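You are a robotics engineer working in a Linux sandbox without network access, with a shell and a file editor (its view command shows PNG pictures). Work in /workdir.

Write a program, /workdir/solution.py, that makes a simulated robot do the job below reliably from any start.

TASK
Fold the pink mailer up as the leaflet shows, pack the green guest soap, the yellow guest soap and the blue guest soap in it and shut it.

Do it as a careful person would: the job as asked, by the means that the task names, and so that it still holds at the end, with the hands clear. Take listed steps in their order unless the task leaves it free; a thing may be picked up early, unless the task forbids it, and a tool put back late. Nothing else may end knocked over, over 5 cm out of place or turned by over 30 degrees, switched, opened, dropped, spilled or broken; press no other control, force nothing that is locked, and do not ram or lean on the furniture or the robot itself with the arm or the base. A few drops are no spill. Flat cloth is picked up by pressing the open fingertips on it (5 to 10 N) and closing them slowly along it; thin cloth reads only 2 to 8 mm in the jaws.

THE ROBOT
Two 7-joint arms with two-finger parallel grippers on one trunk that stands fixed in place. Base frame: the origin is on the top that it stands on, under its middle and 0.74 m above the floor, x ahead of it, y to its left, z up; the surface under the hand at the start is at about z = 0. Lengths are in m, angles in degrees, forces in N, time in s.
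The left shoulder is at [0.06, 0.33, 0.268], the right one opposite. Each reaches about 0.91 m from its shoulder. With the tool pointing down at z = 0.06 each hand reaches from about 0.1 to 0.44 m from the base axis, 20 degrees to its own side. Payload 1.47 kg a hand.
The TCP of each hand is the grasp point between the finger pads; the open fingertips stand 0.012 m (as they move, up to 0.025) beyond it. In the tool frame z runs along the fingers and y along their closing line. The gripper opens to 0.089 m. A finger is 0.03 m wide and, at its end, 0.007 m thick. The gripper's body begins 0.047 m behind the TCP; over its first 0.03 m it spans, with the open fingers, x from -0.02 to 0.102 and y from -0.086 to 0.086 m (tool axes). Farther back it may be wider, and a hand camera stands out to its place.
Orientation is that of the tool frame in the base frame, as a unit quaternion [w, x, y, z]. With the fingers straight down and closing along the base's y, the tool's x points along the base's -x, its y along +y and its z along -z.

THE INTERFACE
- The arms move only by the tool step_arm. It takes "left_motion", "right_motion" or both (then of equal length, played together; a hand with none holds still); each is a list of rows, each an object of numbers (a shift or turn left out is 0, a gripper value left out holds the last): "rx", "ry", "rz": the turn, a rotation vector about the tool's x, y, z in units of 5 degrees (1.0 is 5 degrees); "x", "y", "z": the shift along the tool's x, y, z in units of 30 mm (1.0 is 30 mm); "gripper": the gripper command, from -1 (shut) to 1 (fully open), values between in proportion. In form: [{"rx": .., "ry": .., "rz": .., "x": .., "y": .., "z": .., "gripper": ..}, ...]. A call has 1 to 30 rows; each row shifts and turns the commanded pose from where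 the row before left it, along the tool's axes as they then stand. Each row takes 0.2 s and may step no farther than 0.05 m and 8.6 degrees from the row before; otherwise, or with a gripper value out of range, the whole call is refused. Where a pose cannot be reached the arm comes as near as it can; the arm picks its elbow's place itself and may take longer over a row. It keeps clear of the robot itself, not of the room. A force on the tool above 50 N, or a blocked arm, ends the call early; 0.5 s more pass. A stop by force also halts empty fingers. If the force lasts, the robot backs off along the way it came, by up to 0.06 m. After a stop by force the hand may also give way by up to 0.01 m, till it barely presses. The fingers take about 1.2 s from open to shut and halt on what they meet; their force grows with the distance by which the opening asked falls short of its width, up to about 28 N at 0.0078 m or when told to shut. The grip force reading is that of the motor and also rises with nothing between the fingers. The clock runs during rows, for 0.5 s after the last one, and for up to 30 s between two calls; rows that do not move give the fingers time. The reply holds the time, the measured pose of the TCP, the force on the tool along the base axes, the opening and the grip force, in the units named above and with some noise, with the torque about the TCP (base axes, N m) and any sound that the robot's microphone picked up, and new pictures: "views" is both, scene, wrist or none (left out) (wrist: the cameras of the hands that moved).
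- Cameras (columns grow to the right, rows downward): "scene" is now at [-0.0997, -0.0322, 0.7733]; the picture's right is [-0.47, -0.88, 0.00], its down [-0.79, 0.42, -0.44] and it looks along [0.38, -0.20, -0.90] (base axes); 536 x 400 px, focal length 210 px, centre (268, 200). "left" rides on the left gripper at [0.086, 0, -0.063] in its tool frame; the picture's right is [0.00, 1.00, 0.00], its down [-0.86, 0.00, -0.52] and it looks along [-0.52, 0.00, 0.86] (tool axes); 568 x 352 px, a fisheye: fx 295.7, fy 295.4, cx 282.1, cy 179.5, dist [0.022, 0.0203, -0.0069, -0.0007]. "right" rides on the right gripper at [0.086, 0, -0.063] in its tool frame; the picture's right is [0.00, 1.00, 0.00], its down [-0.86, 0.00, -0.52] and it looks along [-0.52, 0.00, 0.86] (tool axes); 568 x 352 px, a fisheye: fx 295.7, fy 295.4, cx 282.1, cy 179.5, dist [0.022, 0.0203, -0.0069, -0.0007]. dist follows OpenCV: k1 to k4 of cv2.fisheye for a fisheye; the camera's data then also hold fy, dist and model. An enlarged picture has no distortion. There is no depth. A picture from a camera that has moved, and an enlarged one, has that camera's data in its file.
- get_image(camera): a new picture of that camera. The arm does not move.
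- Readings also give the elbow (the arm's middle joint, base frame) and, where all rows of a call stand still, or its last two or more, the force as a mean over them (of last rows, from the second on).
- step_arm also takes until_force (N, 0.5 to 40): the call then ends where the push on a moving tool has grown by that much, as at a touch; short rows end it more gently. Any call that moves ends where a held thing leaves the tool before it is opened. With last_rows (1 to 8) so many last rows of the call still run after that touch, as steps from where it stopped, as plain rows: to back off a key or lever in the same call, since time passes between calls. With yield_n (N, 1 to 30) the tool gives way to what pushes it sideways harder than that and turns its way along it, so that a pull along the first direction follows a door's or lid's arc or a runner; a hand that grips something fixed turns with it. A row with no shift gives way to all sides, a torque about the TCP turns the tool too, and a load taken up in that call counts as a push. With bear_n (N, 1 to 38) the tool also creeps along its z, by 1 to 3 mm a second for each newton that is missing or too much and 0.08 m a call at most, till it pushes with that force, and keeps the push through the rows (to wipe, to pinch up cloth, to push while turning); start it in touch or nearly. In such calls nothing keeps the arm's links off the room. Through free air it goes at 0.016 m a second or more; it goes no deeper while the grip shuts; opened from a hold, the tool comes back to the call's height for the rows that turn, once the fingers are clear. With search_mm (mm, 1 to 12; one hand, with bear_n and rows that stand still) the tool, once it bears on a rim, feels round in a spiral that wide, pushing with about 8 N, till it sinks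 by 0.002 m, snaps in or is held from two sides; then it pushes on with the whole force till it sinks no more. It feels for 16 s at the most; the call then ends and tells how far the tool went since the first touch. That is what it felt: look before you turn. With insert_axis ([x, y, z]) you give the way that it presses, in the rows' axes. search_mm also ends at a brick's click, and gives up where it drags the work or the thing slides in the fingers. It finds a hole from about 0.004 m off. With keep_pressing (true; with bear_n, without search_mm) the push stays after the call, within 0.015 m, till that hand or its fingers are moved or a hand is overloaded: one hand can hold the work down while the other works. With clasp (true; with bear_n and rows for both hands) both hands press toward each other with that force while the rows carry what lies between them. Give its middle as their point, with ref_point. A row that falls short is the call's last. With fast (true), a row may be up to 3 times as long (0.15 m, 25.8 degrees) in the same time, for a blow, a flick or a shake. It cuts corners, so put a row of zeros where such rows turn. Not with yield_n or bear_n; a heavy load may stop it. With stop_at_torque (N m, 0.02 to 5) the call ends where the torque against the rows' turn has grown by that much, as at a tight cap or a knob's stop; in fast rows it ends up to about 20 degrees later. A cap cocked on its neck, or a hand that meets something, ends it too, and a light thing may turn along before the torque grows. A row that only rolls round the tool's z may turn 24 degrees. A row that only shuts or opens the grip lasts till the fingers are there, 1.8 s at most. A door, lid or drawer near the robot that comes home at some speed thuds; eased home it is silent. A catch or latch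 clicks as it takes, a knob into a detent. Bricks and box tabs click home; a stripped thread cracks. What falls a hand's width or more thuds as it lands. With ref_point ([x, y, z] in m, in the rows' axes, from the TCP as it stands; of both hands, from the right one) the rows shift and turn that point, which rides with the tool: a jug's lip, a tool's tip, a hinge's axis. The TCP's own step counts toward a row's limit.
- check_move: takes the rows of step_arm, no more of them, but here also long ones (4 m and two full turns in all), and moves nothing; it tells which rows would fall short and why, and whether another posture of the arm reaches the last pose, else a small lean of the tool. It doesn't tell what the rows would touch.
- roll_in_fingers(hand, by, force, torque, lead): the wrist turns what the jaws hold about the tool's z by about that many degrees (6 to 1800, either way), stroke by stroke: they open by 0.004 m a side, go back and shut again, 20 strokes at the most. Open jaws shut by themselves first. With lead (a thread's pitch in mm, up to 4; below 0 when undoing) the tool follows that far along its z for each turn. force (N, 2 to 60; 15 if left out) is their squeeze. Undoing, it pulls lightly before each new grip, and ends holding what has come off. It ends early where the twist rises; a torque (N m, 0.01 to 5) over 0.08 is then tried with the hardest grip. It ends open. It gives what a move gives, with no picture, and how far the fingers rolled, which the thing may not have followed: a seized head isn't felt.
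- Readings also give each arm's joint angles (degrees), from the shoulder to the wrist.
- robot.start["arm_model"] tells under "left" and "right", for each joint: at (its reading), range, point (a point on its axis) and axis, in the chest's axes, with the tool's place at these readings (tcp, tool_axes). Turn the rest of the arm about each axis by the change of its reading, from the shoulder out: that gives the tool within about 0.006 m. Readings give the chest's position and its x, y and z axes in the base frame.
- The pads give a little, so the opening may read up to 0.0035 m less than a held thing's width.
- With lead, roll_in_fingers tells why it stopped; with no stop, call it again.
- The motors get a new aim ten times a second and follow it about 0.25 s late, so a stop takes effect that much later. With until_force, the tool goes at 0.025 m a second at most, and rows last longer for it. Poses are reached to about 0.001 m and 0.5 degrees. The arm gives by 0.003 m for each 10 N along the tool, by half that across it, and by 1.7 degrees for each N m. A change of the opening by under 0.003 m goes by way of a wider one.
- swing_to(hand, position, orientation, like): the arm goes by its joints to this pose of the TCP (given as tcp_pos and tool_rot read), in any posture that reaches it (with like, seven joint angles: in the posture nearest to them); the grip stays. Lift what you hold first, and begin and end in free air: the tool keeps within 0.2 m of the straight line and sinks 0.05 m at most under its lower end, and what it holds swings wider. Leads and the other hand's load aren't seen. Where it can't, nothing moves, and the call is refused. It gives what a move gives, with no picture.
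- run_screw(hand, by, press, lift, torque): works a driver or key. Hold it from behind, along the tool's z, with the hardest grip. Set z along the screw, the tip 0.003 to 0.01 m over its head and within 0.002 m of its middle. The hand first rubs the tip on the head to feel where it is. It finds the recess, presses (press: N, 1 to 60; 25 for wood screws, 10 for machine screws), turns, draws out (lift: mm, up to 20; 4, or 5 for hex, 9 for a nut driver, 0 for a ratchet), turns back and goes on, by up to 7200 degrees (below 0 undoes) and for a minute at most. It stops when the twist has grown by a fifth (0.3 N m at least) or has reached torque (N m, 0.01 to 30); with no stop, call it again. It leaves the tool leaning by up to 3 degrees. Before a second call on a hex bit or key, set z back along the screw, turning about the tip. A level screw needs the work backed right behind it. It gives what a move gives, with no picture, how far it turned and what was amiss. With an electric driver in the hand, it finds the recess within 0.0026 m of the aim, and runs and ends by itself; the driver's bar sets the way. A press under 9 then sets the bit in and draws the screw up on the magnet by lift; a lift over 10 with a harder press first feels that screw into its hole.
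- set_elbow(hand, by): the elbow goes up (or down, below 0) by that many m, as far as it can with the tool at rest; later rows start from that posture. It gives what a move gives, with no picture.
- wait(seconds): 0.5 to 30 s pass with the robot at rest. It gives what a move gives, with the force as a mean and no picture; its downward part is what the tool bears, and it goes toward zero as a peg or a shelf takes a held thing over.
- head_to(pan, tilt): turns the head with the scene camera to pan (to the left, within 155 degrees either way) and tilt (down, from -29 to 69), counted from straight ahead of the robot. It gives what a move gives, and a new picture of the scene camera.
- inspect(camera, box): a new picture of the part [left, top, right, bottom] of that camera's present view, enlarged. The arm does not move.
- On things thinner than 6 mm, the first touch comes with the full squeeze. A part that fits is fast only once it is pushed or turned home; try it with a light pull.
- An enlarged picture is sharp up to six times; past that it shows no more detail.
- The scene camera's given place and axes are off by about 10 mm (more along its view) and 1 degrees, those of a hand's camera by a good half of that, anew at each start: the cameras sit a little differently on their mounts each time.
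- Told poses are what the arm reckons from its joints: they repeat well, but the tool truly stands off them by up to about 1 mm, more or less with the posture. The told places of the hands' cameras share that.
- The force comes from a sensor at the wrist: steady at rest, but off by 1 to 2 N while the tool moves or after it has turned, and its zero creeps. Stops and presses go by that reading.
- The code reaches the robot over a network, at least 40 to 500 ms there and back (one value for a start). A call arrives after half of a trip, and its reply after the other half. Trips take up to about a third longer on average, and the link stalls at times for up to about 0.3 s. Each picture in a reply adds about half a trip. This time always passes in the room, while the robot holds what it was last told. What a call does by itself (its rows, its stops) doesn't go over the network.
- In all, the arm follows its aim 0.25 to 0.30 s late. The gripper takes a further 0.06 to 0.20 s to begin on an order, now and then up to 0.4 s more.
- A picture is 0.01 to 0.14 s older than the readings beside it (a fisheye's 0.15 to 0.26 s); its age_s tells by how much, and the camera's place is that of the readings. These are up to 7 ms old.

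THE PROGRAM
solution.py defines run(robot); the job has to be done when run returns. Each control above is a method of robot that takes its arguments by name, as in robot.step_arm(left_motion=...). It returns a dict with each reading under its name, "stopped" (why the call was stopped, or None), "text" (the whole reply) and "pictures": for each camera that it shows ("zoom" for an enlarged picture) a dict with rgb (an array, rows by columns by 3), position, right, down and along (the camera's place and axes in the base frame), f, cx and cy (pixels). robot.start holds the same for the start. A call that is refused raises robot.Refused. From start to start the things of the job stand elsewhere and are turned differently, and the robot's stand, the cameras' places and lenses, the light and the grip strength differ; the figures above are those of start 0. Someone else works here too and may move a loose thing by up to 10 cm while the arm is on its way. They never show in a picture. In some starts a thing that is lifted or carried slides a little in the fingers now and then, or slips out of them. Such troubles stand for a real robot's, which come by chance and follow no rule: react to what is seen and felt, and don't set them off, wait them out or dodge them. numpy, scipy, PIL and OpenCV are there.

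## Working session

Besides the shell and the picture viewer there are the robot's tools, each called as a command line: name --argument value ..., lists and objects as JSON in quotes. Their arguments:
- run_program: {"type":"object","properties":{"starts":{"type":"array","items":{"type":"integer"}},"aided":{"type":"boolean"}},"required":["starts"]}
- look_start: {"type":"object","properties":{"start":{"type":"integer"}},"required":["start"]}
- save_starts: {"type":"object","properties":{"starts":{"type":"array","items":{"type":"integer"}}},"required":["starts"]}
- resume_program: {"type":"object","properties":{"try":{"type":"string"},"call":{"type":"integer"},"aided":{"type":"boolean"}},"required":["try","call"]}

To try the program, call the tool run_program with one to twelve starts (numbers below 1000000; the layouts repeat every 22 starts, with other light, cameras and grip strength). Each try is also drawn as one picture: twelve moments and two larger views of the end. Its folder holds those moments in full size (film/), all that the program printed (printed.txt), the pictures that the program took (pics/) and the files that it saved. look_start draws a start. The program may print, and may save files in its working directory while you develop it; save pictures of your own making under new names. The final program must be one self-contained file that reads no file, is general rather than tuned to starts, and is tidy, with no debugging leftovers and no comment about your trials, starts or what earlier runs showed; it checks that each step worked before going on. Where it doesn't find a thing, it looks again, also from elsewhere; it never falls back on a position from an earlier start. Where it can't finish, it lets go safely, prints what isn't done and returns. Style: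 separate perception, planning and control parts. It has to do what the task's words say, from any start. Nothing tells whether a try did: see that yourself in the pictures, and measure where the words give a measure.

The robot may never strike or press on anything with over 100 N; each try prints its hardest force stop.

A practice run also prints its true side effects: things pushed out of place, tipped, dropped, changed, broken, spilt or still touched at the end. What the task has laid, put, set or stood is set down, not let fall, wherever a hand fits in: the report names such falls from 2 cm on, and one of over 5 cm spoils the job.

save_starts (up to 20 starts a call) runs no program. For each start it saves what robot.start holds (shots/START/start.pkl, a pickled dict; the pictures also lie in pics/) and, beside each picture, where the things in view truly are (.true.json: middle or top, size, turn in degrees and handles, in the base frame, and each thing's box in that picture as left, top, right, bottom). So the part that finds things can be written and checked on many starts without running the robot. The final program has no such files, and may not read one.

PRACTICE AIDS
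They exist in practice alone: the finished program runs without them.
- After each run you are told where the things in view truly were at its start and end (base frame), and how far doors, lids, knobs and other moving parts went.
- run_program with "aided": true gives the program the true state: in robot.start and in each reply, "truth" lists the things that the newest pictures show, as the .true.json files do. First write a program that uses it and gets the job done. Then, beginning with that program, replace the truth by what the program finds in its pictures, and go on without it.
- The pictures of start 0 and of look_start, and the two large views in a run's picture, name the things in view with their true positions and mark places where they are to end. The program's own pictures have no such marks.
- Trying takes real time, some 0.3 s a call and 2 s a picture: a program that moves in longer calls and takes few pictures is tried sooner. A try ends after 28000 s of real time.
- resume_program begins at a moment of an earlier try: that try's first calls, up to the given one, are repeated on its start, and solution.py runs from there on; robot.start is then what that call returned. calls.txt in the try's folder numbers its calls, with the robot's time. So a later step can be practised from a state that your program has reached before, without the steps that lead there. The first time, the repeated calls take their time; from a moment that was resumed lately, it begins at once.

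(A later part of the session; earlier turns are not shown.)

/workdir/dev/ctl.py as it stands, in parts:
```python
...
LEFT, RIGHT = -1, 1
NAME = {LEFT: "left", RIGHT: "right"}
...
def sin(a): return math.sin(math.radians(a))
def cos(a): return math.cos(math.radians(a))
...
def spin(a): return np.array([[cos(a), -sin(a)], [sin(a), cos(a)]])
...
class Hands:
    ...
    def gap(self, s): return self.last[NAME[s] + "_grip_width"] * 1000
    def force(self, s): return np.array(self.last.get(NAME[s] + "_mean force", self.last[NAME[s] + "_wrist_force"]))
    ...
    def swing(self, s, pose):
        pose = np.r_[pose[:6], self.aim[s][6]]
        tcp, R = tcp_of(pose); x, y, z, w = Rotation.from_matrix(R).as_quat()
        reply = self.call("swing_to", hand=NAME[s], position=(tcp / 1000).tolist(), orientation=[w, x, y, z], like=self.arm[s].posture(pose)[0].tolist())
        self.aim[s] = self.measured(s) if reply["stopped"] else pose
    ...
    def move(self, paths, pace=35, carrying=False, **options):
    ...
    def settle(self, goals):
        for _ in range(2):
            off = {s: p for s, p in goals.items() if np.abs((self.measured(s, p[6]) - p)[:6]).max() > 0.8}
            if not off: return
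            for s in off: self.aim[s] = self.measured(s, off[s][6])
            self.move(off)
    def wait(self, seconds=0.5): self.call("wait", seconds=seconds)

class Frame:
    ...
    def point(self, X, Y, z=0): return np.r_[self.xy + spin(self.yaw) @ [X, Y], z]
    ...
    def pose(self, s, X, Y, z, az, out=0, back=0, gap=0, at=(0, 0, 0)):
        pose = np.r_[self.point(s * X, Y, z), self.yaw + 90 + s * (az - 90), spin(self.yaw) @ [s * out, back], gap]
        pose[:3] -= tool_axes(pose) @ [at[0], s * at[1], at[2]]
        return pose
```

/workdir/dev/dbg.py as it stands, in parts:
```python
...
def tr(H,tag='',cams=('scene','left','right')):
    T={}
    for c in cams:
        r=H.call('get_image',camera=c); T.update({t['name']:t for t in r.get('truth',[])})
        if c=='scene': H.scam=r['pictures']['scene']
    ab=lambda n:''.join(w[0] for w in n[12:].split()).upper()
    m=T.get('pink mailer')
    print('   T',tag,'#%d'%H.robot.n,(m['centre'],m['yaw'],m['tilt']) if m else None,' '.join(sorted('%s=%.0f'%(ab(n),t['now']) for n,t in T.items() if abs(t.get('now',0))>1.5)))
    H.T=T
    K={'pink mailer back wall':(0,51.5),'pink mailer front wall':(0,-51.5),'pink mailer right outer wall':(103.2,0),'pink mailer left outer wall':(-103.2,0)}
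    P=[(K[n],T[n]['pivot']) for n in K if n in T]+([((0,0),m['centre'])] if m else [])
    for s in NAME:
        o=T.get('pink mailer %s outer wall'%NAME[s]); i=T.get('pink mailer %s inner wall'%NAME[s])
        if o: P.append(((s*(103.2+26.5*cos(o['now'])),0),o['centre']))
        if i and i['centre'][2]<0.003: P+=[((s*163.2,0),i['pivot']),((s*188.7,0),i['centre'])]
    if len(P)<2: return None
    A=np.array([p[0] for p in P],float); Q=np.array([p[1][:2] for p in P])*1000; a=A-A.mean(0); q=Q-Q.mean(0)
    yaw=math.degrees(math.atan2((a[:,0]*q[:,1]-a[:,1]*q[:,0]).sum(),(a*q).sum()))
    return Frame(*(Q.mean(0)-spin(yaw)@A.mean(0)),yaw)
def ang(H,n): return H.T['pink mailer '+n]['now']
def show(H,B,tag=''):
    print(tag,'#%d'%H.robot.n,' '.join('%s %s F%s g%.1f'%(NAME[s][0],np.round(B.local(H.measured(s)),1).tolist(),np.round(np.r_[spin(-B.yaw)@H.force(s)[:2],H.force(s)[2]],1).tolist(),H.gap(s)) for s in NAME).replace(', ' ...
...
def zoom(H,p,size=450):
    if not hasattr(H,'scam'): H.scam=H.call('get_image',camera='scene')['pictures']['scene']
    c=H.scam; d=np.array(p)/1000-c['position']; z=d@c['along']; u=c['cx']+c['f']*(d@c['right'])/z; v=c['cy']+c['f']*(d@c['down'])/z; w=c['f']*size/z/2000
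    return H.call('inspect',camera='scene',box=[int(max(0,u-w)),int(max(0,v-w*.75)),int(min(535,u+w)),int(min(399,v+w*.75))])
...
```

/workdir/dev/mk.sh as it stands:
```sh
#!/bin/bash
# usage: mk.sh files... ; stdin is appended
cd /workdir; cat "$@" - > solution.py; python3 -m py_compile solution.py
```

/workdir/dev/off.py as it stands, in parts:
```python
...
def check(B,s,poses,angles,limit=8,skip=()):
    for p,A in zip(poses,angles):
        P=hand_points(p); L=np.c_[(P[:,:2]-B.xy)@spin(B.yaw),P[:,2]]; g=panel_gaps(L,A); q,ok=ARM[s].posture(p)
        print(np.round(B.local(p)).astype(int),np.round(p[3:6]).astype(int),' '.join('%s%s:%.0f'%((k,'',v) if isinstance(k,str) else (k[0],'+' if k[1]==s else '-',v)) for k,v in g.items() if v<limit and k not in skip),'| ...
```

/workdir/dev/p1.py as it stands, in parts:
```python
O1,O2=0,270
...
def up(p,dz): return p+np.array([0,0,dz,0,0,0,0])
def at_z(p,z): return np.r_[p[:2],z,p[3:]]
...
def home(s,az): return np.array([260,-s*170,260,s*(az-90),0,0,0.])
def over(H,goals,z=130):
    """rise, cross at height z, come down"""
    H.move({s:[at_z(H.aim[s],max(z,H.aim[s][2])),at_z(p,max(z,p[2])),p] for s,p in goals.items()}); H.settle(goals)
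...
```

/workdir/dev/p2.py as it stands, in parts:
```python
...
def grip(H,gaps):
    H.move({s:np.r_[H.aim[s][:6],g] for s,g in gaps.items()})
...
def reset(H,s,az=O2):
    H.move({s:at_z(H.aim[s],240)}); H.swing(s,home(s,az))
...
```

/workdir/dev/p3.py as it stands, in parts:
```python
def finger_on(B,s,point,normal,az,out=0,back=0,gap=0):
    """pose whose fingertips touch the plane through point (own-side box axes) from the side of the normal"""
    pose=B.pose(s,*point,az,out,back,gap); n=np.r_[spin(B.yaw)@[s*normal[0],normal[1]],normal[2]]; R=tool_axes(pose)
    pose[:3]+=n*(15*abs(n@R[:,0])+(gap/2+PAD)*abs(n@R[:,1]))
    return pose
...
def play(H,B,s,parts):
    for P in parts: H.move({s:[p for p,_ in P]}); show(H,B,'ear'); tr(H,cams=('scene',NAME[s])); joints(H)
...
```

resume_program --try "052_start16" --call 372 --aided true

```text
start 16: the program ran to its end; ended at 749 s after 50 calls; force stops 0; side effects: none; picture: runs/054_start16/film.png
truly, at the start (base frame, m): pink mailer middle [0.143, -0.045, 0.002], turned -88.0 degrees; green guest soap middle [0.342, 0.171, 0.01], turned -135.0 degrees; pink mailer inside top [0.147, -0.045, 0.003], turned -88.0 degrees; yellow guest soap middle [0.182, 0.256, 0.01], turned 6.0 degrees; blue guest soap middle [0.217, -0.326, 0.01], turned 120.0 degrees; mailer leaflet middle [0.503, -0.093, 0.133], turned -92.0 degrees; coffee soap bar middle [0.378, 0.33, 0.029], turned -92.0 degrees; pink mailer right lid wing middle [0.303, -0.15, 0.002], turned to 0.0 degrees (shut 90.0, open 0.0); pink mailer left lid wing middle [0.294, 0.072, 0.002], turned to 0.0 degrees (shut 90.0, open 0.0); pink mailer right back ear middle [0.225, -0.164, 0.002], turned to 0.0 degrees (shut 90.0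, open 0.0); pink mailer tuck flap middle [0.371, -0.036, 0.002], turned to -0.0 degrees (shut 90.0, open 0.0); pink mailer lid middle [0.298, -0.039, 0.002], turned to -0.0 degrees (shut 90.0, open 0.0); pink mailer back wall middle [0.222, -0.042, 0.002], turned to -0.0 degrees (shut 90.0, open 0.0); pink mailer left back ear middle [0.215, 0.08, 0.002], turned to 0.0 degrees (shut 90.0, open 0.0); pink mailer right outer wall middle [0.149, -0.175, 0.002], turned to -0.0 degrees (shut 90.0, open 0.0); pink mailer right wall top middle [0.15, -0.205, 0.002], turned to 0.0 degrees (shut 90.0, open 0.0)
truly, at the end (base frame, m): pink mailer middle [0.261, -0.057, 0.002], turned -89.0 degrees; green guest soap middle [0.251, 0.5, 0.01], turned -135.0 degrees; pink mailer inside top [0.265, -0.057, 0.003], turned -89.0 degrees; yellow guest soap middle [0.174, 0.283, 0.01], turned 32.0 degrees; blue guest soap middle [0.217, -0.326, 0.01], turned 120.0 degrees; pink mailer tuck flap middle [0.301, -0.057, 0.177], turned to 1.4 degrees (shut 90.0, open 0.0); pink mailer right lid wing middle [0.31, -0.168, 0.105], turned to 0.0 degrees (shut 90.0, open 0.0); pink mailer left lid wing middle [0.308, 0.054, 0.105], turned to -0.3 degrees (shut 90.0, open 0.0); pink mailer lid middle [0.309, -0.057, 0.104], turned to 8.0 degrees (shut 90.0, open 0.0); pink mailer right wall top middle [0.262, -0.157, 0.054], turned to 92.1 degrees (shut 90.0, open 0.0); pink mailer right inner wall middle [0.262, -0.154, 0.029], turned to 87.1 degrees (shut 90.0, open 0.0); pink mailer right outer wall middle [0.262, -0.161, 0.028], turned to 89.5 degrees (shut 90.0, open 0.0); pink mailer right back ear middle [0.292, -0.157, 0.027], turned to 89.4 degrees (shut 90.0, open 0.0); pink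 mailer left wall top middle [0.259, 0.043, 0.055], turned to 85.2 degrees (shut 90.0, open 0.0); pink mailer left outer wall middle [0.259, 0.046, 0.028], turned to 89.5 degrees (shut 90.0, open 0.0); pink mailer front wall middle [0.209, -0.058, 0.028], turned to 90.4 degrees (shut 90.0, open 0.0)
truly, parts that move: pink mailer right lid wing turns from 90 (shut) to 0 (open) degrees: 0 at the start, 0 to 0 on the way, 0 at the end; pink mailer left lid wing turns from 90 (shut) to 0 (open) degrees: 0 at the start, -0.4 to 0 on the way, -0.3 at the end; pink mailer right back ear turns from 90 (shut) to 0 (open) degrees: 0 at the start, 0 to 89.5 on the way, 89.4 at the end; pink mailer tuck flap turns from 90 (shut) to 0 (open) degrees: -0 at the start, -0 to 6.1 on the way, 1.4 at the end; pink mailer lid turns from 90 (shut) to 0 (open) degrees: -0 at the start, -0 to 12 on the way, 8 at the end; pink mailer back wall turns from 90 (shut) to 0 (open) degrees: -0 at the start, -0 to 87.9 on the way, 87.9 at the end; pink mailer left back ear turns from 90 (shut) to 0 (open) degrees: 0 at the start, 0 to 100.3 on the way, 89.9 at the end; pink mailer right outer wall turns from 90 (shut) to 0 (open) degrees: -0 at the start, -0 to 90.1 on the way, 89.5 at the end
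   T  #3 ([0.261, -0.059, 0.002], -89.0, 0) BW=86 FW=87 L=8 LFE=101 RFE=90 RIW=87 ROW=90 RWT=94
   bear 6.6 2.3
   bear 7.4 3.1
   edge off 0.9 push 2.4
   T  #12 ([0.261, -0.059, 0.002], -90.0, 0) BW=86 FW=87 LFE=101 LOW=39 RBE=90 RFE=90 RIW=87 ROW=90 RWT=94
   T  #21 ([0.261, -0.059, 0.002], -90.0, 0) BW=88 FW=90 L=8 LFE=101 RBE=90 RFE=90 RIW=87 ROW=90 RWT=94
  #27 stopped in row 7 (left hand): the held thing left the tool; the commanded pose is now the measured one
low #28 l [-86.5,-23.5,7.4] F[-0.5,-0.3,3.5] g38.4 r [100.2,-22.3,17.6] F[0.1,0.8,-0.3] g9.6
   T  #30 ([0.26, -0.059, 0.002], -89.0, 0) FW=90 LBE=92 LFE=93 LIW=53 LOW=90 LWT=99 RBE=90 RFE=90 RIW=87 ROW=90 RWT=94
  #33 stopped in row 3 (left hand): the held thing left the tool; the commanded pose is now the measured one
shut #34 l [-100.6,-24.2,7.0] F[-3.8,0.7,3.3] g9.3 r [100.3,-22.4,17.5] F[3.6,1.5,2.0] g9.6
   T  #36 ([0.26, -0.059, 0.002], -89.0, 0) LBE=90 LFE=90 LIW=110 LOW=90 LWT=70 RBE=90 RFE=90 RIW=87 ROW=90 RWT=94
  #40 heard: click
click #40 l [-94.7,-23.7,62.3] F[0.2,-0.0,-0.2] g0.0 r [98.6,-22.0,17.6] F[0.1,1.1,0.2] g9.6
   T  #42 ([0.261, -0.057, 0.002], -89.0, 0) LBE=90 LFE=90 LIW=94 LOW=90 LWT=85 RBE=89 RFE=90 RIW=87 ROW=90 RWT=94
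   T  #48 ([0.261, -0.057, 0.002], -89.0, 0) FW=90 L=8 LOW=90 LWT=85 RBE=89 RFE=89 RIW=87 ROW=90 RWT=92
```

```bash
cd /workdir
cat > dev/p4.py <<'EOF'
def pack(H,B,name,X):
    t=H.T[name+' guest soap']; c=np.array(t['centre'])*1000; s=LEFT if c[1]>0 else RIGHT
    b=math.degrees(math.atan2(*(c[:2]-H.arm[s].points[0][:2])[::-1])); az=b+(t['yaw']-b+90)%180-90
    S=Frame(c[0],c[1],az-90-s*180)
    g=lambda F,X,Y,z,gap:F.pose(s,s*X,Y-8,z,O2,back=-15,gap=gap)
    H.move({s:at_z(H.aim[s],240)}); grip(H,{s:70}); H.swing(s,g(S,0,0,240,70)); over(H,{s:g(S,0,0,40,70)},z=240)
    H.move({s:g(S,0,0,9,70)},pace=10); f0=H.force(s); H.move({s:g(S,0,0,9,38)}); H.wait(1); 
    H.move({s:g(S,0,0,60,38)}); H.wait(1); print('gap',H.gap(s),H.force(s)-f0)
    H.move({s:[g(S,0,0,240,38),g(B,X,-30,240,38),g(B,X,-30,90,38),g(B,X,6,75,38)]},pace=20); H.settle({s:g(B,X,6,75,38)})
    H.move({s:g(B,X,8,18,38)},pace=10); H.move({s:g(B,X,8,11.5,38)},pace=1.5); show(H,B,'set'); grip(H,{s:50})
    H.move({s:[g(B,X,4,40,50),g(B,X,-10,80,50),g(B,X,-40,120,50)]},pace=10); H.move({s:[at_z(H.aim[s],240),home(s,O2)]})
EOF
dev/mk.sh dev/ctl.py dev/dbg.py dev/p1.py dev/p2.py dev/p3.py dev/p4.py <<'EOF'
def joints(H): pass
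def main(H):
    B=tr(H); T={'green guest soap':dict(centre=[.251,.5,.01],yaw=-135),'yellow guest soap':dict(centre=[.174,.283,.01],yaw=32),'blue guest soap':dict(centre=[.217,-.326,.01],yaw=120)}
    print({k:(v['centre'],v['yaw'],v.get('size')) for k,v in H.T.items() if 'soap' in k})
    for n,X in (('green',-55),('blue',55),('yellow',0)):
        H.T=T; pack(H,B,n,X); tr(H)
    zoom(H,B.point(0,0,30),350)
EOF
```

```text
(no output)
```

resume_program --try "054_start16" --call 420 --aided true

```text
start 16: the program ran to its end; ended at 883 s after 65 calls; force stops 0; side effects: none; picture: runs/055_start16/film.png
truly, at the start (base frame, m): pink mailer middle [0.143, -0.045, 0.002], turned -88.0 degrees; green guest soap middle [0.342, 0.171, 0.01], turned -135.0 degrees; pink mailer inside top [0.147, -0.045, 0.003], turned -88.0 degrees; yellow guest soap middle [0.182, 0.256, 0.01], turned 6.0 degrees; blue guest soap middle [0.217, -0.326, 0.01], turned 120.0 degrees; mailer leaflet middle [0.503, -0.093, 0.133], turned -92.0 degrees; coffee soap bar middle [0.378, 0.33, 0.029], turned -92.0 degrees; pink mailer right lid wing middle [0.303, -0.15, 0.002], turned to 0.0 degrees (shut 90.0, open 0.0); pink mailer left lid wing middle [0.294, 0.072, 0.002], turned to 0.0 degrees (shut 90.0, open 0.0); pink mailer right back ear middle [0.225, -0.164, 0.002], turned to 0.0 degrees (shut 90.0, open 0.0); pink mailer tuck flap middle [0.371, -0.036, 0.002], turned to -0.0 degrees (shut 90.0, open 0.0); pink mailer lid middle [0.298, -0.039, 0.002], turned to -0.0 degrees (shut 90.0, open 0.0); pink mailer back wall middle [0.222, -0.042, 0.002], turned to -0.0 degrees (shut 90.0, open 0.0); pink mailer left back ear middle [0.215,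 0.08, 0.002], turned to 0.0 degrees (shut 90.0, open 0.0); pink mailer right outer wall middle [0.149, -0.175, 0.002], turned to -0.0 degrees (shut 90.0, open 0.0); pink mailer right wall top middle [0.15, -0.205, 0.002], turned to 0.0 degrees (shut 90.0, open 0.0)
truly, at the end (base frame, m): pink mailer middle [0.259, -0.058, 0.002], turned -90.0 degrees; green guest soap middle [0.268, -0.001, 0.013], turned 1.0 degrees; pink mailer inside top [0.263, -0.058, 0.003], turned -90.0 degrees; yellow guest soap middle [0.269, -0.059, 0.013], turned -179.0 degrees; blue guest soap middle [0.269, -0.117, 0.013], turned 2.0 degrees; pink mailer tuck flap middle [0.3, -0.057, 0.177], turned to 1.4 degrees (shut 90.0, open 0.0); pink mailer right lid wing middle [0.309, -0.168, 0.105], turned to 0.0 degrees (shut 90.0, open 0.0); pink mailer lid middle [0.308, -0.057, 0.104], turned to 7.9 degrees (shut 90.0, open 0.0); pink mailer left lid wing middle [0.307, 0.054, 0.105], turned to -0.3 degrees (shut 90.0, open 0.0); pink mailer right wall top middle [0.26, -0.158, 0.054], turned to 92.8 degrees (shut 90.0, open 0.0); pink mailer right outer wall middle [0.26, -0.161, 0.028], turned to 89.5 degrees (shut 90.0, open 0.0); pink mailer right inner wall middle [0.26, -0.154, 0.029], turned to 86.4 degrees (shut 90.0, open 0.0); pink mailer right back ear middle [0.29, -0.158, 0.027], turned to 89.4 degrees (shut 90.0, open 0.0); pink mailer left wall top middle [0.259, 0.043, 0.055], turned to 85.3 degrees (shut 90.0, open 0.0); pink mailer left outer wall middle [0.259, 0.046, 0.028], turned to 89.5 degrees (shut 90.0, open 0.0); pink mailer front wall middle [0.208, -0.058, 0.028], turned to 90.4 degrees (shut 90.0, open 0.0)
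truly, parts that move: pink mailer right lid wing turns from 90 (shut) to 0 (open) degrees: 0 at the start, 0 to 0 on the way, 0 at the end; pink mailer left lid wing turns from 90 (shut) to 0 (open) degrees: 0 at the start, -0.4 to 0 on the way, -0.3 at the end; pink mailer right back ear turns from 90 (shut) to 0 (open) degrees: 0 at the start, 0 to 89.4 on the way, 89.4 at the end; pink mailer tuck flap turns from 90 (shut) to 0 (open) degrees: -0 at the start, -0 to 6.1 on the way, 1.4 at the end; pink mailer lid turns from 90 (shut) to 0 (open) degrees: -0 at the start, -0 to 12 on the way, 7.9 at the end; pink mailer back wall turns from 90 (shut) to 0 (open) degrees: -0 at the start, -0 to 87.9 on the way, 87.9 at the end; pink mailer left back ear turns from 90 (shut) to 0 (open) degrees: 0 at the start, 0 to 100.3 on the way, 89.9 at the end; pink mailer right outer wall turns from 90 (shut) to 0 (open) degrees: -0 at the start, -0 to 90.1 on the way, 89.5 at the end
   T  #3 ([0.261, -0.057, 0.002], -89.0, 0) FW=90 L=8 LIW=94 LOW=90 LWT=85 RBE=89 RIW=87 ROW=90 RWT=92
{'green guest soap': ([0.251, 0.5, 0.01], -135.0, [0.07, 0.045, 0.02]), 'yellow guest soap': ([0.174, 0.283, 0.01], 32.0, [0.07, 0.045, 0.02]), 'blue guest soap': ([0.217, -0.326, 0.01], 120.0, [0.07, 0.045, 0.02])}
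gap 45.3 [-0.05 -0.06 -0.68]
set #18 l [-54.5,0.9,13.0] F[-0.1,-0.8,3.2] g45.3 r [112.2,-2.6,260.8] F[0.2,1.0,-0.1] g0.0
   T  #24 ([0.26, -0.055, 0.002], -90.0, 0) L=8 LIW=94 LOW=90 LWT=85 RBE=89 RIW=87 ROW=90 RWT=92
gap 45.3 [-0.09  0.04 -0.59]
set #38 l [-227.4,4.1,259.8] F[0.2,-0.1,-0.4] g0.0 r [54.3,0.6,15.6] F[1.6,-1.2,6.1] g45.3
   T  #44 ([0.259, -0.058, 0.002], -90.0, 0) BW=88 L=8 LOW=90 LWT=85 RBE=89 RIW=86 ROW=90 RWT=93
gap 45.3 [ 0.17 -0.05 -0.72]
set #57 l [0.8,-0.6,16.2] F[-3.2,-0.5,9.1] g45.3 r [112.2,-2.2,260.7] F[0.3,1.3,0.1] g0.0
   T  #63 ([0.259, -0.058, 0.002], -90.0, 0) FW=90 L=8 LOW=90 LWT=85 RBE=89 RIW=86 ROW=90 RWT=93
```

```bash
cd /workdir && cat >> dev/p4.py <<'EOF'
def lid_point(wall,lid,v,n=0):
    a=wall+lid
    return np.array([51.5+53*cos(wall)+v*cos(a)-n*sin(a),1.5+53*sin(wall)+v*sin(a)+n*cos(a)])
def wing_pose(B,s,wall,lid,w,off=0,r=37):
    q=lambda r,off:np.r_[92+r*cos(w)+off*sin(w),lid_point(wall,lid,66,r*sin(w)-off*cos(w))]
    return finger_on(B,s,q(r,1.5+off),q(0,1)-q(0,0),O2,np.interp(w,[90,140],[15,0]),np.interp(w,[20,80],[0,-15]))
def wing_path(B,s,wall,lid,top):
    g=lambda w,off=0:wing_pose(B,s,wall,lid,w,off)
    return [(up(g(-8,8),60),0),(g(-8,8),0)]+[(g(w),w) for w in np.r_[0:top:7,top]],[(g(w),w) for w in np.r_[top:85:-12]]+[(g(80,12),80),(up(g(80,12),60),80)]
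def wing(H,B,s,wall,lid,top):
    Y,z=lid_point(wall,lid,125)
    hold=lambda dz,gap:B.pose(-s,58,Y,z+dz,180,back=90-wall-lid,gap=gap)
    P=wing_path(B,s,wall,lid,top)
    over(H,{-s:hold(0,40)},z=240); grip(H,{-s:0}); print('gap',H.gap(-s))
    over(H,{s:P[0][0][0]},z=240); play(H,B,s,P[:1]); H.wait(5); play(H,B,s,P[1:])
    grip(H,{-s:30}); H.move({-s:hold(60,30)}); H.move({k:[at_z(H.aim[k],240),home(k,O2)] for k in NAME})
def tuck_point(wall,lid,tuck,u,off=0):
    a=wall+lid+tuck
    return lid_point(wall,lid,99.8)+[u*cos(a)+off*sin(a),u*sin(a)-off*cos(a)]
EOF
cat > /tmp/t.py <<'EOF'
for f in 'ctl dbg model off p1 p2 p3 p4'.split(): exec(open('/workdir/dev/%s.py'%f).read())
B=Frame(259,-58,-90)
A={'front':90,'back':88,'lid':8}
for k in NAME: A.update({(n,k):90 for n in ('front ear','back ear','outer','top','inner')})
for s in (LEFT,):
  P=sum(wing_path(B,s,88,8,165),[])[::2]
  check(B,s,[p for p,_ in P],[{**A,('wing',s):w} for _,w in P])
EOF
python3 /tmp/t.py; tail -3 runs/055_start16/calls.txt
```

```text
[-125   76  183] [-180    0   15]  | J [  38  146   16   49 -152]  
[-129   63  122] [-180    0   15] wing+:0 | J [  40  154   19   37 -155]  
[-132   54  121] [-180    0   15] wing+:0 | J [  40  156   19   37 -154]  
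[-133   45  120] [-180   -2   15] wing+:0 | J [  42  159   17   35 -151]  
[-131   34  119] [-180   -6   15] wing+:0 | J [  45  163   13   31 -145]  
[-125   24  118] [-180   -9   15] wing+:0 | J [  49  166    6   27 -137]  
[-117   16  117] [-180  -13   15] wing+:0 | J [  51  168   -1   23 -128]  
[-106   11  116] [-180  -15   15] wing+:0 | J [  54  168   -9   21 -118]  
[-96   9 116] [-180  -15   13] wing+:0 | J [  56  165  -13   23 -113]  
[-90   8 116] [-180  -15    8] wing+:0 | J [  58  161  -17   29 -108]  
[-83   8 116] [-180  -15    4] wing+:0 | J [  60  156  -20   34 -104]  
[-75  10 116] [-180  -15    0] wing+:0 | J [  62  151  -21   39 -102]  
[-66  15 117] [-180  -15    0] wing+:0 | J [  62  149  -21   39 -102]  
[-61  20 117] [-180  -15    0] wing+:0 | J [  62  147  -21   39 -102]  
[-67  14 117] [-180  -15    0] wing+:0 | J [  62  149  -21   39 -102]  
[-81   8 116] [-180  -15    3] wing+:0 | J [  61  155  -20   35 -103]  
[-93   8 116] [-180  -15   10] wing+:0 | J [  57  163  -15   26 -110]  
[-121   14  117] [-180  -15   15]  | J [  52  170   -6   22 -122]  
483 879.4 s get_image
484 879.9 s inspect
485 883.1 s head_to
```

```bash
cd /workdir && cat >> dev/p4.py <<'EOF'
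def wing(H,B,s,wall,lid,top):
    Y,z=lid_point(wall,lid,125); L=Frame(245,60*s,-90)
    hold=lambda F,dz,gap:F.pose(-s,58,Y,z+dz,180,back=90-wall-lid,gap=gap)
    P=wing_path(L,s,wall,lid,top)
    over(H,{-s:hold(B,0,40)},z=240); grip(H,{-s:0}); print('gap',H.gap(-s)); H.move({-s:hold(L,0,0)},pace=6); tr(H)
    over(H,{s:P[0][0][0]},z=240); play(H,L,s,P[:1]); H.wait(5); play(H,L,s,P[1:])
    grip(H,{-s:30}); H.move({-s:hold(L,60,30)}); H.move({k:[at_z(H.aim[k],240),home(k,O2)] for k in NAME})
EOF
dev/mk.sh dev/ctl.py dev/dbg.py dev/p1.py dev/p2.py dev/p3.py dev/p4.py <<'EOF'
def joints(H): pass
def main(H):
    for s in (LEFT,RIGHT):
        B=tr(H); wing(H,B,s,88,8,163)
    B=tr(H); s=RIGHT
    Y0,z0=tuck_point(88,8,1,45.7)
    f=lambda Y,z:B.pose(s,0,Y,z,O2)
    over(H,{s:f(Y0,z0+10)},z=240); H.move({s:f(Y0,z0-1)},pace=1.5); show(H,B,'top')
    for ts in ((5,10),(15,20),(25,30,35,40),(50,60,70),(80,90,100)):
        P=[]
        for t in ts:
            Y,z=tuck_point(88,8+min(t,6),t,45.7); P.append(f(Y,z-np.interp(t,[0,15,50],[1,3,0])))
        H.move({s:P},pace=3); show(H,B,'t%d'%t); tr(H)
    H.move({s:up(H.aim[s],80)},pace=6); tr(H); zoom(H,B.point(0,0,80),350)
EOF
```

```text
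(no output)
```

resume_program --try "055_start16" --call 483 --aided true

```text
start 16: the program ran to its end; ended at 990 s after 72 calls; force stops 0; side effects: none; picture: runs/056_start16/film.png
truly, at the start (base frame, m): pink mailer middle [0.143, -0.045, 0.002], turned -88.0 degrees; green guest soap middle [0.342, 0.171, 0.01], turned -135.0 degrees; pink mailer inside top [0.147, -0.045, 0.003], turned -88.0 degrees; yellow guest soap middle [0.182, 0.256, 0.01], turned 6.0 degrees; blue guest soap middle [0.217, -0.326, 0.01], turned 120.0 degrees; mailer leaflet middle [0.503, -0.093, 0.133], turned -92.0 degrees; coffee soap bar middle [0.378, 0.33, 0.029], turned -92.0 degrees; pink mailer right lid wing middle [0.303, -0.15, 0.002], turned to 0.0 degrees (shut 90.0, open 0.0); pink mailer left lid wing middle [0.294, 0.072, 0.002], turned to 0.0 degrees (shut 90.0, open 0.0); pink mailer right back ear middle [0.225, -0.164, 0.002], turned to 0.0 degrees (shut 90.0, open 0.0); pink mailer tuck flap middle [0.371, -0.036, 0.002], turned to -0.0 degrees (shut 90.0, open 0.0); pink mailer lid middle [0.298, -0.039, 0.002], turned to -0.0 degrees (shut 90.0, open 0.0); pink mailer back wall middle [0.222, -0.042, 0.002], turned to -0.0 degrees (shut 90.0, open 0.0); pink mailer left back ear middle [0.215, 0.08, 0.002], turned to 0.0 degrees (shut 90.0, open 0.0); pink mailer right outer wall middle [0.149, -0.175, 0.002], turned to -0.0 degrees (shut 90.0, open 0.0); pink mailer right wall top middle [0.15, -0.205, 0.002], turned to 0.0 degrees (shut 90.0, open 0.0)
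truly, at the end (base frame, m): pink mailer middle [0.278, 0.061, 0.002], turned -89.0 degrees; green guest soap middle [0.287, 0.119, 0.013], turned 1.0 degrees; pink mailer inside top [0.282, 0.061, 0.003], turned -89.0 degrees; yellow guest soap middle [0.288, 0.06, 0.013], turned -179.0 degrees; blue guest soap middle [0.289, 0.001, 0.013], turned 3.0 degrees; pink mailer tuck flap middle [0.268, 0.061, 0.162], turned to 1.5 degrees (shut 90.0, open 0.0); pink mailer lid middle [0.304, 0.062, 0.098], turned to 27.4 degrees (shut 90.0, open 0.0); pink mailer left lid wing middle [0.285, 0.151, 0.09], turned to 98.4 degrees (shut 90.0, open 0.0); pink mailer right lid wing middle [0.289, -0.029, 0.09], turned to 94.6 degrees (shut 90.0, open 0.0); pink mailer front wall middle [0.227, 0.06, 0.028], turned to 90.3 degrees (shut 90.0, open 0.0); pink mailer left wall top middle [0.276, 0.162, 0.055], turned to 85.3 degrees (shut 90.0, open 0.0); pink mailer right wall top middle [0.28, -0.039, 0.054], turned to 91.9 degrees (shut 90.0, open 0.0); pink mailer back wall middle [0.329, 0.062, 0.028], turned to 91.4 degrees (shut 90.0, open 0.0); pink mailer left inner wall middle [0.276, 0.158, 0.029], turned to 93.9 degrees (shut 90.0, open 0.0); pink mailer right inner wall middle [0.28, -0.035, 0.029], turned to 87.4 degrees (shut 90.0, open 0.0); pink mailer right outer wall middle [0.28, -0.042, 0.028], turned to 89.5 degrees (shut 90.0, open 0.0)
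truly, parts that move: pink mailer right lid wing turns from 90 (shut) to 0 (open) degrees: 0 at the start, 0 to 160 on the way, 94.6 at the end; pink mailer left lid wing turns from 90 (shut) to 0 (open) degrees: 0 at the start, -0.3 to 166.7 on the way, 98.4 at the end; pink mailer right back ear turns from 90 (shut) to 0 (open) degrees: 0 at the start, 0 to 89.4 on the way, 89.4 at the end; pink mailer tuck flap turns from 90 (shut) to 0 (open) degrees: -0 at the start, -0.6 to 8.1 on the way, 1.5 at the end; pink mailer lid turns from 90 (shut) to 0 (open) degrees: -0 at the start, -0 to 52.5 on the way, 27.4 at the end; pink mailer back wall turns from 90 (shut) to 0 (open) degrees: -0 at the start, -0 to 91.5 on the way, 91.4 at the end; pink mailer left back ear turns from 90 (shut) to 0 (open) degrees: 0 at the start, 0 to 89.4 on the way, 89.4 at the end; pink mailer right outer wall turns from 90 (shut) to 0 (open) degrees: -0 at the start, -0 to 89.5 on the way, 89.5 at the end

   T  #9 ([0.245, -0.059, 0.002], -90.0, 0) BW=88 FW=90 L=8 LWT=85 RBE=89 RFE=89 RIW=87 ROW=90 RWT=92
ear #11 l [-61.5,19.5,117.0] F[-0.2,-1.5,-0.5] g0.0 r [57.9,40.1,178.5] F[1.5,1.8,0.9] g2.7
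   T  #13 ([0.241, -0.06, 0.002], -90.0, 0) BW=88 FW=90 L=6 LBE=89 LIW=94 LLW=166 LOW=90 LWT=85 RWT=92
ear #15 l [-120.5,14.3,177.3] F[0.5,0.1,-0.3] g0.0 r [57.9,39.9,178.5] F[-0.3,1.3,0.7] g2.7
   T  #17 ([0.242, -0.06, 0.002], -90.0, 0) L=7 LBE=89 LIW=94 LLW=98 LOW=90 LWT=85 RBE=89 RIW=87 RWT=92
   T  #23 ([0.242, -0.06, 0.002], -90.0, 0) BW=88 L=7 LLW=98 LOW=90 LWT=85 RBE=89 RFE=89 RIW=87 ROW=90 RWT=92
gap 3.3
   T  #29 ([0.245, 0.061, 0.002], -90.0, 0) BW=88 FW=90 L=7 LBE=89 LFE=89 LIW=94 LLW=98 LOW=90 LWT=85 RIW=87 RWT=92
ear #31 l [-58.3,41.6,179.1] F[-2.5,0.4,1.0] g2.7 r [61.4,18.6,116.8] F[1.4,-0.0,-0.4] g0.0
   T  #33 ([0.243, 0.061, 0.002], -90.0, 0) BW=88 FW=90 L=6 LLW=98 LWT=85 RBE=89 RIW=87 RLW=160 ROW=90 RWT=92 TF=2
ear #35 l [-58.1,41.5,179.0] F[-1.6,-0.2,0.8] g2.7 r [120.5,14.0,176.4] F[0.8,1.4,0.4] g0.0
   T  #37 ([0.244, 0.061, 0.002], -90.0, 0) L=6 LBE=89 LIW=94 LLW=98 LWT=85 RBE=89 RIW=87 RLW=95 ROW=90 RWT=92 TF=2
   T  #43 ([0.244, 0.061, 0.002], -90.0, 0) BW=88 L=6 LBE=89 LFE=89 LIW=94 LLW=98 LOW=90 LWT=85 RLW=95 ROW=90 RWT=92
top #46 l [-109.3,16.9,260.6] F[0.7,-0.3,-0.2] g0.0 r [0.4,38.7,199.8] F[2.4,0.7,5.9] g0.0
t10 #47 l [-109.3,16.9,260.6] F[0.6,-0.2,-0.3] g0.0 r [0.1,16.9,196.3] F[4.9,0.5,9.4] g0.0
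   T  #50 ([0.244, 0.061, 0.002], -90.0, 0) BW=88 FW=90 L=15 LBE=89 LIW=94 LLW=98 LWT=85 RIW=87 RLW=95 ROW=90 RWT=92
t20 #51 l [-109.3,16.9,260.6] F[0.5,-0.1,-0.3] g0.0 r [-1.1,9.0,194.1] F[1.3,-0.6,11.5] g0.0
   T  #54 ([0.244, 0.062, 0.002], -90.0, 0) BW=88 FW=90 L=18 LIW=94 LLW=98 LWT=85 RIW=87 RLW=95 ROW=90 RWT=92 TF=3
t40 #55 l [-109.3,16.9,260.6] F[0.8,0.0,-0.5] g0.0 r [-2.0,-3.3,186.5] F[3.0,-3.1,14.5] g0.0
   T  #58 ([0.246, 0.063, 0.005], -90.0, 4) BW=84 FW=90 L=32 LIW=94 LLW=98 LWT=85 RIW=87 RLW=95 ROW=90 RWT=92 TF=8
t70 #59 l [-109.3,16.9,260.6] F[0.7,-0.1,-0.6] g0.0 r [-0.2,-12.0,158.8] F[-0.4,-0.2,3.9] g0.0
   T  #62 ([0.28, 0.061, 0.002], -89.0, 0) BW=88 FW=90 L=46 LIW=94 LLW=98 LOW=90 LWT=85 RIW=87 RLW=95 RWT=92 TF=4
t100 #63 l [-109.3,16.9,260.6] F[0.6,-0.2,-0.7] g0.0 r [0.9,-8.8,134.0] F[0.5,1.5,1.6] g0.0
   T  #66 ([0.28, 0.061, 0.002], -89.0, 0) BW=92 FW=90 L=52 LIW=94 LLW=98 LWT=85 RIW=87 RLW=95 ROW=90 RWT=92 TF=3
   T  #70 ([0.278, 0.061, 0.002], -89.0, 0) BW=91 FW=90 L=27 LIW=94 LLW=98 LWT=85 RIW=87 RLW=95 ROW=90 RWT=92
```

```bash
cd /workdir
cat >> dev/p4.py <<'EOF'
def prebend(H,B,s,wall,lid):
    def g(t,gap=0,dz=0):
        l=lid+min(t/2,8); Y,z=tuck_point(wall,l,t,14+dz)
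        return B.pose(s,50,Y,z,180,back=90-wall-l-t,gap=gap)
    over(H,{s:g(1,40)},z=240); grip(H,{s:0})
    H.move({s:[g(t) for t in range(5,51,5)]}); show(H,B,'bent'); joints(H); tr(H)
    H.move({s:[g(t) for t in range(45,20,-5)]}); grip(H,{s:30}); H.move({s:g(25,30,60)})
def lead(H,B,s,wall,lid,tuck):
    hold=B.pose(-s,113.5,-25,56,O1)
    reset(H,-s,20); grip(H,{-s:0}); over(H,{-s:up(hold,10)},z=240); joints(H)
    H.move({-s:[up(hold,2),up(hold,-7)+np.r_[spin(B.yaw)@[-s*2,0],0,0,0,0,0]]},pace=1); show(H,B,'hold')
    def f(l,t,off=0):
        a=wall+l+t; lean=np.interp(a,[200,240],[15,0])
        if a<195: return B.pose(s,5,*tuck_point(wall,l,t,45.7,1.5+off),O2,back=-lean)
        return B.pose(s,5,*tuck_point(wall,l,t,30.7,1.5+off),O2,back=-lean,at=(-15,0,0))
    over(H,{s:up(f(lid,tuck),8)},z=240)
    way=[(lid,tuck),(lid+6,50),(lid+9,90),(35,90),(62,90),(59,98),(59,107),(65,107),(71,107)]
    for a,b in zip(way,way[1:]):
        H.move({s:[f(*p) for p in np.linspace(a,b,9)]}); show(H,B,str(b)); tr(H,cams=('scene',NAME[s]))
    zoom(H,B.point(0,0,50),350)
    p=H.aim[s]+np.r_[spin(B.yaw)@[0,-16],1,0,0,0,0]; H.move({s:p},pace=3); H.move({s:up(p,70)}); tr(H)
    top=lambda l,off=0:B.pose(s,5,*lid_point(wall,l,80,-1.5-off),O2,at=(-15,0,0))
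    H.move({s:[top(66,15)]+[top(l) for l in np.r_[68:94:2]]}); show(H,B,'shut'); tr(H); H.move({s:up(H.aim[s],80)}); tr(H); H.wait(30); tr(H)
    H.move({-s:up(hold,40)},pace=3); H.move({k:at_z(H.aim[k],240) for k in NAME}); H.move({s:home(s,O2)}); H.wait(30); tr(H); zoom(H,B.point(0,0,50),350)
EOF
dev/mk.sh dev/ctl.py dev/dbg.py dev/p1.py dev/p2.py dev/p3.py dev/p4.py <<'EOF'
def main(H):
    B=tr(H); prebend(H,B,RIGHT,88,6); H.move({RIGHT:home(RIGHT,O2)}); B=tr(H)
    lead(H,B,LEFT,88,ang(H,'lid'),ang(H,'tuck flap'))
EOF
sed -i "s/if abs(t.get('now',0))>1.5/if abs(t.get('now',0))>1.5 and not any(k in n for k in ('ear','outer','top','inner'))/" solution.py
```

```text
(no output)
```

resume_program --try "056_start16" --call 526 --aided true

```text
start 16: the program ran to its end; ended at 1114 s after 75 calls; force stops 0; side effects: none; picture: runs/057_start16/film.png
truly, at the start (base frame, m): pink mailer middle [0.143, -0.045, 0.002], turned -88.0 degrees; green guest soap middle [0.342, 0.171, 0.01], turned -135.0 degrees; pink mailer inside top [0.147, -0.045, 0.003], turned -88.0 degrees; yellow guest soap middle [0.182, 0.256, 0.01], turned 6.0 degrees; blue guest soap middle [0.217, -0.326, 0.01], turned 120.0 degrees; mailer leaflet middle [0.503, -0.093, 0.133], turned -92.0 degrees; coffee soap bar middle [0.378, 0.33, 0.029], turned -92.0 degrees; pink mailer right lid wing middle [0.303, -0.15, 0.002], turned to 0.0 degrees (shut 90.0, open 0.0); pink mailer left lid wing middle [0.294, 0.072, 0.002], turned to 0.0 degrees (shut 90.0, open 0.0); pink mailer right back ear middle [0.225, -0.164, 0.002], turned to 0.0 degrees (shut 90.0, open 0.0); pink mailer tuck flap middle [0.371, -0.036, 0.002], turned to -0.0 degrees (shut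 90.0, open 0.0); pink mailer lid middle [0.298, -0.039, 0.002], turned to -0.0 degrees (shut 90.0, open 0.0); pink mailer back wall middle [0.222, -0.042, 0.002], turned to -0.0 degrees (shut 90.0, open 0.0); pink mailer left back ear middle [0.215, 0.08, 0.002], turned to 0.0 degrees (shut 90.0, open 0.0); pink mailer right outer wall middle [0.149, -0.175, 0.002], turned to -0.0 degrees (shut 90.0, open 0.0); pink mailer right wall top middle [0.15, -0.205, 0.002], turned to 0.0 degrees (shut 90.0, open 0.0)
truly, at the end (base frame, m): pink mailer middle [0.258, 0.06, 0.002], turned -93.0 degrees; green guest soap middle [0.267, 0.116, 0.013], turned -3.0 degrees; pink mailer inside top [0.262, 0.06, 0.003], turned -93.0 degrees; yellow guest soap middle [0.265, 0.059, 0.013], turned 177.0 degrees; blue guest soap middle [0.261, 0.0, 0.013], turned -1.0 degrees; pink mailer tuck flap middle [0.267, 0.059, 0.161], turned to 56.4 degrees (shut 90.0, open 0.0); pink mailer right lid wing middle [0.275, -0.032, 0.1], turned to 94.6 degrees (shut 90.0, open 0.0); pink mailer left lid wing middle [0.284, 0.148, 0.1], turned to 98.4 degrees (shut 90.0, open 0.0); pink mailer lid middle [0.298, 0.058, 0.104], turned to 10.0 degrees (shut 90.0, open 0.0); pink mailer right wall top middle [0.253, -0.04, 0.054], turned to 92.2 degrees (shut 90.0, open 0.0); pink mailer left wall top middle [0.262, 0.16, 0.055], turned to 85.2 degrees (shut 90.0, open 0.0); pink mailer right outer wall middle [0.253, -0.044, 0.028], turned to 89.5 degrees (shut 90.0, open 0.0); pink mailer right inner wall middle [0.254, -0.036, 0.029], turned to 87.0 degrees (shut 90.0, open 0.0); pink mailer left inner wall middle [0.262, 0.156, 0.029], turned to 93.9 degrees (shut 90.0, open 0.0); pink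 mailer left outer wall middle [0.262, 0.163, 0.028], turned to 89.5 degrees (shut 90.0, open 0.0); pink mailer front wall middle [0.206, 0.062, 0.028], turned to 90.2 degrees (shut 90.0, open 0.0)
truly, parts that move: pink mailer right lid wing turns from 90 (shut) to 0 (open) degrees: 0 at the start, 0 to 160 on the way, 94.6 at the end; pink mailer left lid wing turns from 90 (shut) to 0 (open) degrees: 0 at the start, -0.3 to 166.7 on the way, 98.4 at the end; pink mailer right back ear turns from 90 (shut) to 0 (open) degrees: 0 at the start, 0 to 89.4 on the way, 89.4 at the end; pink mailer tuck flap turns from 90 (shut) to 0 (open) degrees: -0 at the start, -0.6 to 99 on the way, 56.4 at the end; pink mailer lid turns from 90 (shut) to 0 (open) degrees: -0 at the start, -0 to 22.1 on the way, 10 at the end; pink mailer back wall turns from 90 (shut) to 0 (open) degrees: -0 at the start, -0 to 91.5 on the way, 91.3 at the end; pink mailer left back ear turns from 90 (shut) to 0 (open) degrees: 0 at the start, 0 to 89.4 on the way, 89.4 at the end; pink mailer right outer wall turns from 90 (shut) to 0 (open) degrees: -0 at the start, -0 to 90.5 on the way, 89.5 at the end
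   T  #3 ([0.244, 0.061, 0.002], -90.0, 0) BW=88 L=6 LLW=98 RLW=95
bent #6 l [-109.2,17.0,260.4] F[0.8,0.3,-0.2] g0.0 r [49.4,19.7,159.0] F[1.8,1.3,1.7] g2.7
   J [129, -85, -40, 138, -46, 116, -80] [42, -9, 48, 149, -67, 63, 48]
   T  #9 ([0.282, 0.061, 0.007], -90.0, 7) BW=92 FW=90 L=22 LLW=98 RLW=95 TF=31
   T  #16 ([0.257, 0.059, 0.002], -93.0, 0) BW=91 FW=90 L=9 LLW=98 RLW=95 TF=14
   J [129, -85, -40, 138, -46, 116, -80] [36, -15, 25, 157, 11, 37, 144]
hold #22 l [-110.8,-1.3,260.4] F[0.6,0.2,-0.4] g0.0 r [112.3,-23.9,55.0] F[1.3,-2.7,11.7] g0.0
(15.1, 50) #25 l [-3.4,-7.3,179.6] F[1.4,1.7,11.7] g0.0 r [112.3,-23.5,54.9] F[0.0,-2.3,12.6] g0.0
   T  #27 ([0.257, 0.059, 0.002], -93.0, 0) BW=89 FW=90 L=16 LLW=98 RLW=95 TF=39
(18.1, 90) #28 l [-4.3,-19.0,140.7] F[2.4,-1.9,3.2] g0.0 r [112.1,-23.5,54.9] F[0.6,-1.1,13.4] g0.0
   T  #30 ([0.257, 0.059, 0.002], -93.0, 0) BW=86 FW=90 L=16 LLW=98 RLW=95 TF=90
(35, 90) #31 l [-4.7,-42.3,120.9] F[0.0,-0.7,2.9] g0.0 r [112.5,-23.5,54.9] F[1.7,-0.8,13.3] g0.0
   T  #33 ([0.257, 0.059, 0.002], -93.0, 0) BW=91 FW=90 L=22 LLW=98 RLW=95 TF=98
(62, 90) #34 l [-4.7,-64.9,77.5] F[0.4,0.1,-0.5] g0.0 r [112.2,-23.1,55.0] F[2.5,-1.5,14.3] g0.0
   T  #36 ([0.257, 0.059, 0.002], -93.0, 0) BW=91 FW=90 L=11 LLW=98 RLW=95 TF=67
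(59, 98) #37 l [-5.7,-59.3,81.1] F[0.6,-0.1,-0.4] g0.0 r [112.1,-23.0,55.0] F[2.0,-1.2,13.8] g0.0
   T  #39 ([0.257, 0.06, 0.002], -93.0, 0) BW=91 FW=90 L=11 LLW=98 RLW=95 TF=67
(59, 107) #40 l [-5.1,-55.1,78.9] F[0.5,-0.3,-0.6] g0.0 r [112.0,-22.9,55.0] F[1.8,-1.0,14.1] g0.0
   T  #42 ([0.257, 0.06, 0.002], -93.0, 0) BW=91 FW=90 L=11 LLW=98 RLW=95 TF=67
(65, 107) #43 l [-5.2,-57.2,68.9] F[0.4,-0.6,-0.4] g0.0 r [111.9,-22.8,55.0] F[1.7,-0.5,13.7] g0.0
   T  #45 ([0.258, 0.06, 0.002], -93.0, 0) BW=91 FW=90 L=11 LLW=98 RLW=95 TF=67
(71, 107) #46 l [-5.1,-58.2,58.6] F[0.5,0.1,-0.3] g0.0 r [111.9,-22.7,55.0] F[1.5,-0.4,13.7] g0.0
   T  #48 ([0.258, 0.06, 0.002], -93.0, 0) BW=91 FW=90 L=11 LLW=98 RLW=95 TF=67
   T  #54 ([0.258, 0.06, 0.002], -93.0, 0) BW=91 FW=90 L=11 LLW=98 RLW=95 TF=67
shut #55 l [-5.0,-41.4,56.5] F[0.4,0.0,3.1] g0.0 r [111.9,-22.5,55.0] F[1.6,-0.3,13.1] g0.0
   T  #58 ([0.258, 0.06, 0.002], -93.0, 0) BW=91 FW=90 L=18 LLW=98 RLW=95 TF=99
   T  #62 ([0.258, 0.06, 0.002], -93.0, 0) BW=91 FW=90 L=9 LLW=98 RLW=95 TF=69
   T  #66 ([0.258, 0.06, 0.002], -93.0, 0) BW=91 FW=90 L=10 LLW=98 RLW=95 TF=68
   T  #73 ([0.258, 0.06, 0.002], -93.0, 0) FW=90 L=10 LLW=98 RLW=95 TF=56
```

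```bash
cd /workdir && cat >> dev/p4.py <<'EOF'
def shut(H,B,s,wall,lid):
    hold=B.pose(-s,113.5,-25,56,O1)
    reset(H,-s,20); reset(H,s); grip(H,{-s:0}); over(H,{-s:up(hold,10)},z=240); joints(H)
    H.move({-s:[up(hold,2),up(hold,-10)+np.r_[spin(B.yaw)@[-s*2,-1],0,0,0,0,0]]},pace=1); show(H,B,'hold')
    def g(t,gap=0,dz=0):
        Y,z=tuck_point(wall,lid,t,14+dz)
        return B.pose(s,50,Y,z,180,back=90-wall-lid-t,gap=gap)
    over(H,{s:g(1,40)},z=240); grip(H,{s:0})
    H.move({s:[g(t) for t in range(5,56,5)]}); show(H,B,'bent'); joints(H); tr(H)
    H.move({s:[g(t) for t in range(50,25,-5)]}); grip(H,{s:30}); H.move({s:g(30,30,60)}); grip(H,{s:0}); tr(H); lid,tuck=ang(H,'lid'),ang(H,'tuck flap')
    def f(l,t,off=0):
        a=wall+l+t; lean=np.interp(a,[200,240],[15,0])
        if a<195: return B.pose(s,5,*tuck_point(wall,l,t,45.7,1.5+off),O2,back=-lean)
        return B.pose(s,5,*tuck_point(wall,l,t,30.7,1.5+off),O2,back=-lean,at=(-15,0,0))
    over(H,{s:up(f(lid,tuck),8)},z=240)
    def go(way):
        for a,b in zip(way,way[1:]):
            H.move({s:[f(*p) for p in np.linspace(a,b,9)]}); show(H,B,str(b)); tr(H,cams=('scene',NAME[s]))
    go([(lid,tuck),(lid+3,55),(lid+5,100)]); H.move({s:[f(lid,t) for t in range(95,55,-8)]+[up(f(lid,60),30)]})
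    top=lambda l,off=0,v=85:B.pose(s,5,*lid_point(wall,l,v,-1.5-off),O2,at=(15 if l<45 else 15,0,0))
    top=lambda l,off=0:B.pose(s,5,*(lid_point(wall,l,88,-1.5-off)),O2,at=(15,0,0))
    H.move({s:[up(top(lid,8),60),top(lid,8)]+[top(l) for l in np.r_[lid:84:4,84]]}); show(H,B,'lid'); H.wait(20); tr(H)
    H.move({s:[top(l) for l in range(80,40,-4)]+[up(top(40),30)]}); tr(H); wall=90; lid,tuck=ang(H,'lid'),ang(H,'tuck flap')
    H.move({s:[up(f(lid,tuck),40),up(f(lid,tuck),8)]})
    go([(lid,tuck),(58,90),(58,107),(64,107),(69,107)])
    zoom(H,B.point(0,0,50),350)
    p=H.aim[s]+np.r_[spin(B.yaw)@[0,-16],1,0,0,0,0]; H.move({s:p},pace=3); H.move({s:up(p,70)}); tr(H)
    H.move({s:[top(66,25)]+[top(l) for l in np.r_[66:94:2]]}); show(H,B,'shut'); tr(H); H.move({s:up(H.aim[s],80)}); tr(H); H.wait(30); tr(H)
    H.move({-s:up(hold,40)},pace=3); H.move({k:at_z(H.aim[k],240) for k in NAME}); H.move({s:home(s,O2)}); H.wait(30); tr(H); zoom(H,B.point(0,0,50),350)
EOF
dev/mk.sh dev/ctl.py dev/dbg.py dev/p1.py dev/p2.py dev/p3.py dev/p4.py <<'EOF'
def main(H):
    B=tr(H); shut(H,B,LEFT,88,6)
EOF
sed -i "s/if abs(t.get('now',0))>1.5/if abs(t.get('now',0))>1.5 and not any(k in n for k in ('ear','outer','top','inner'))/" solution.py
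```

```text
(no output)
```

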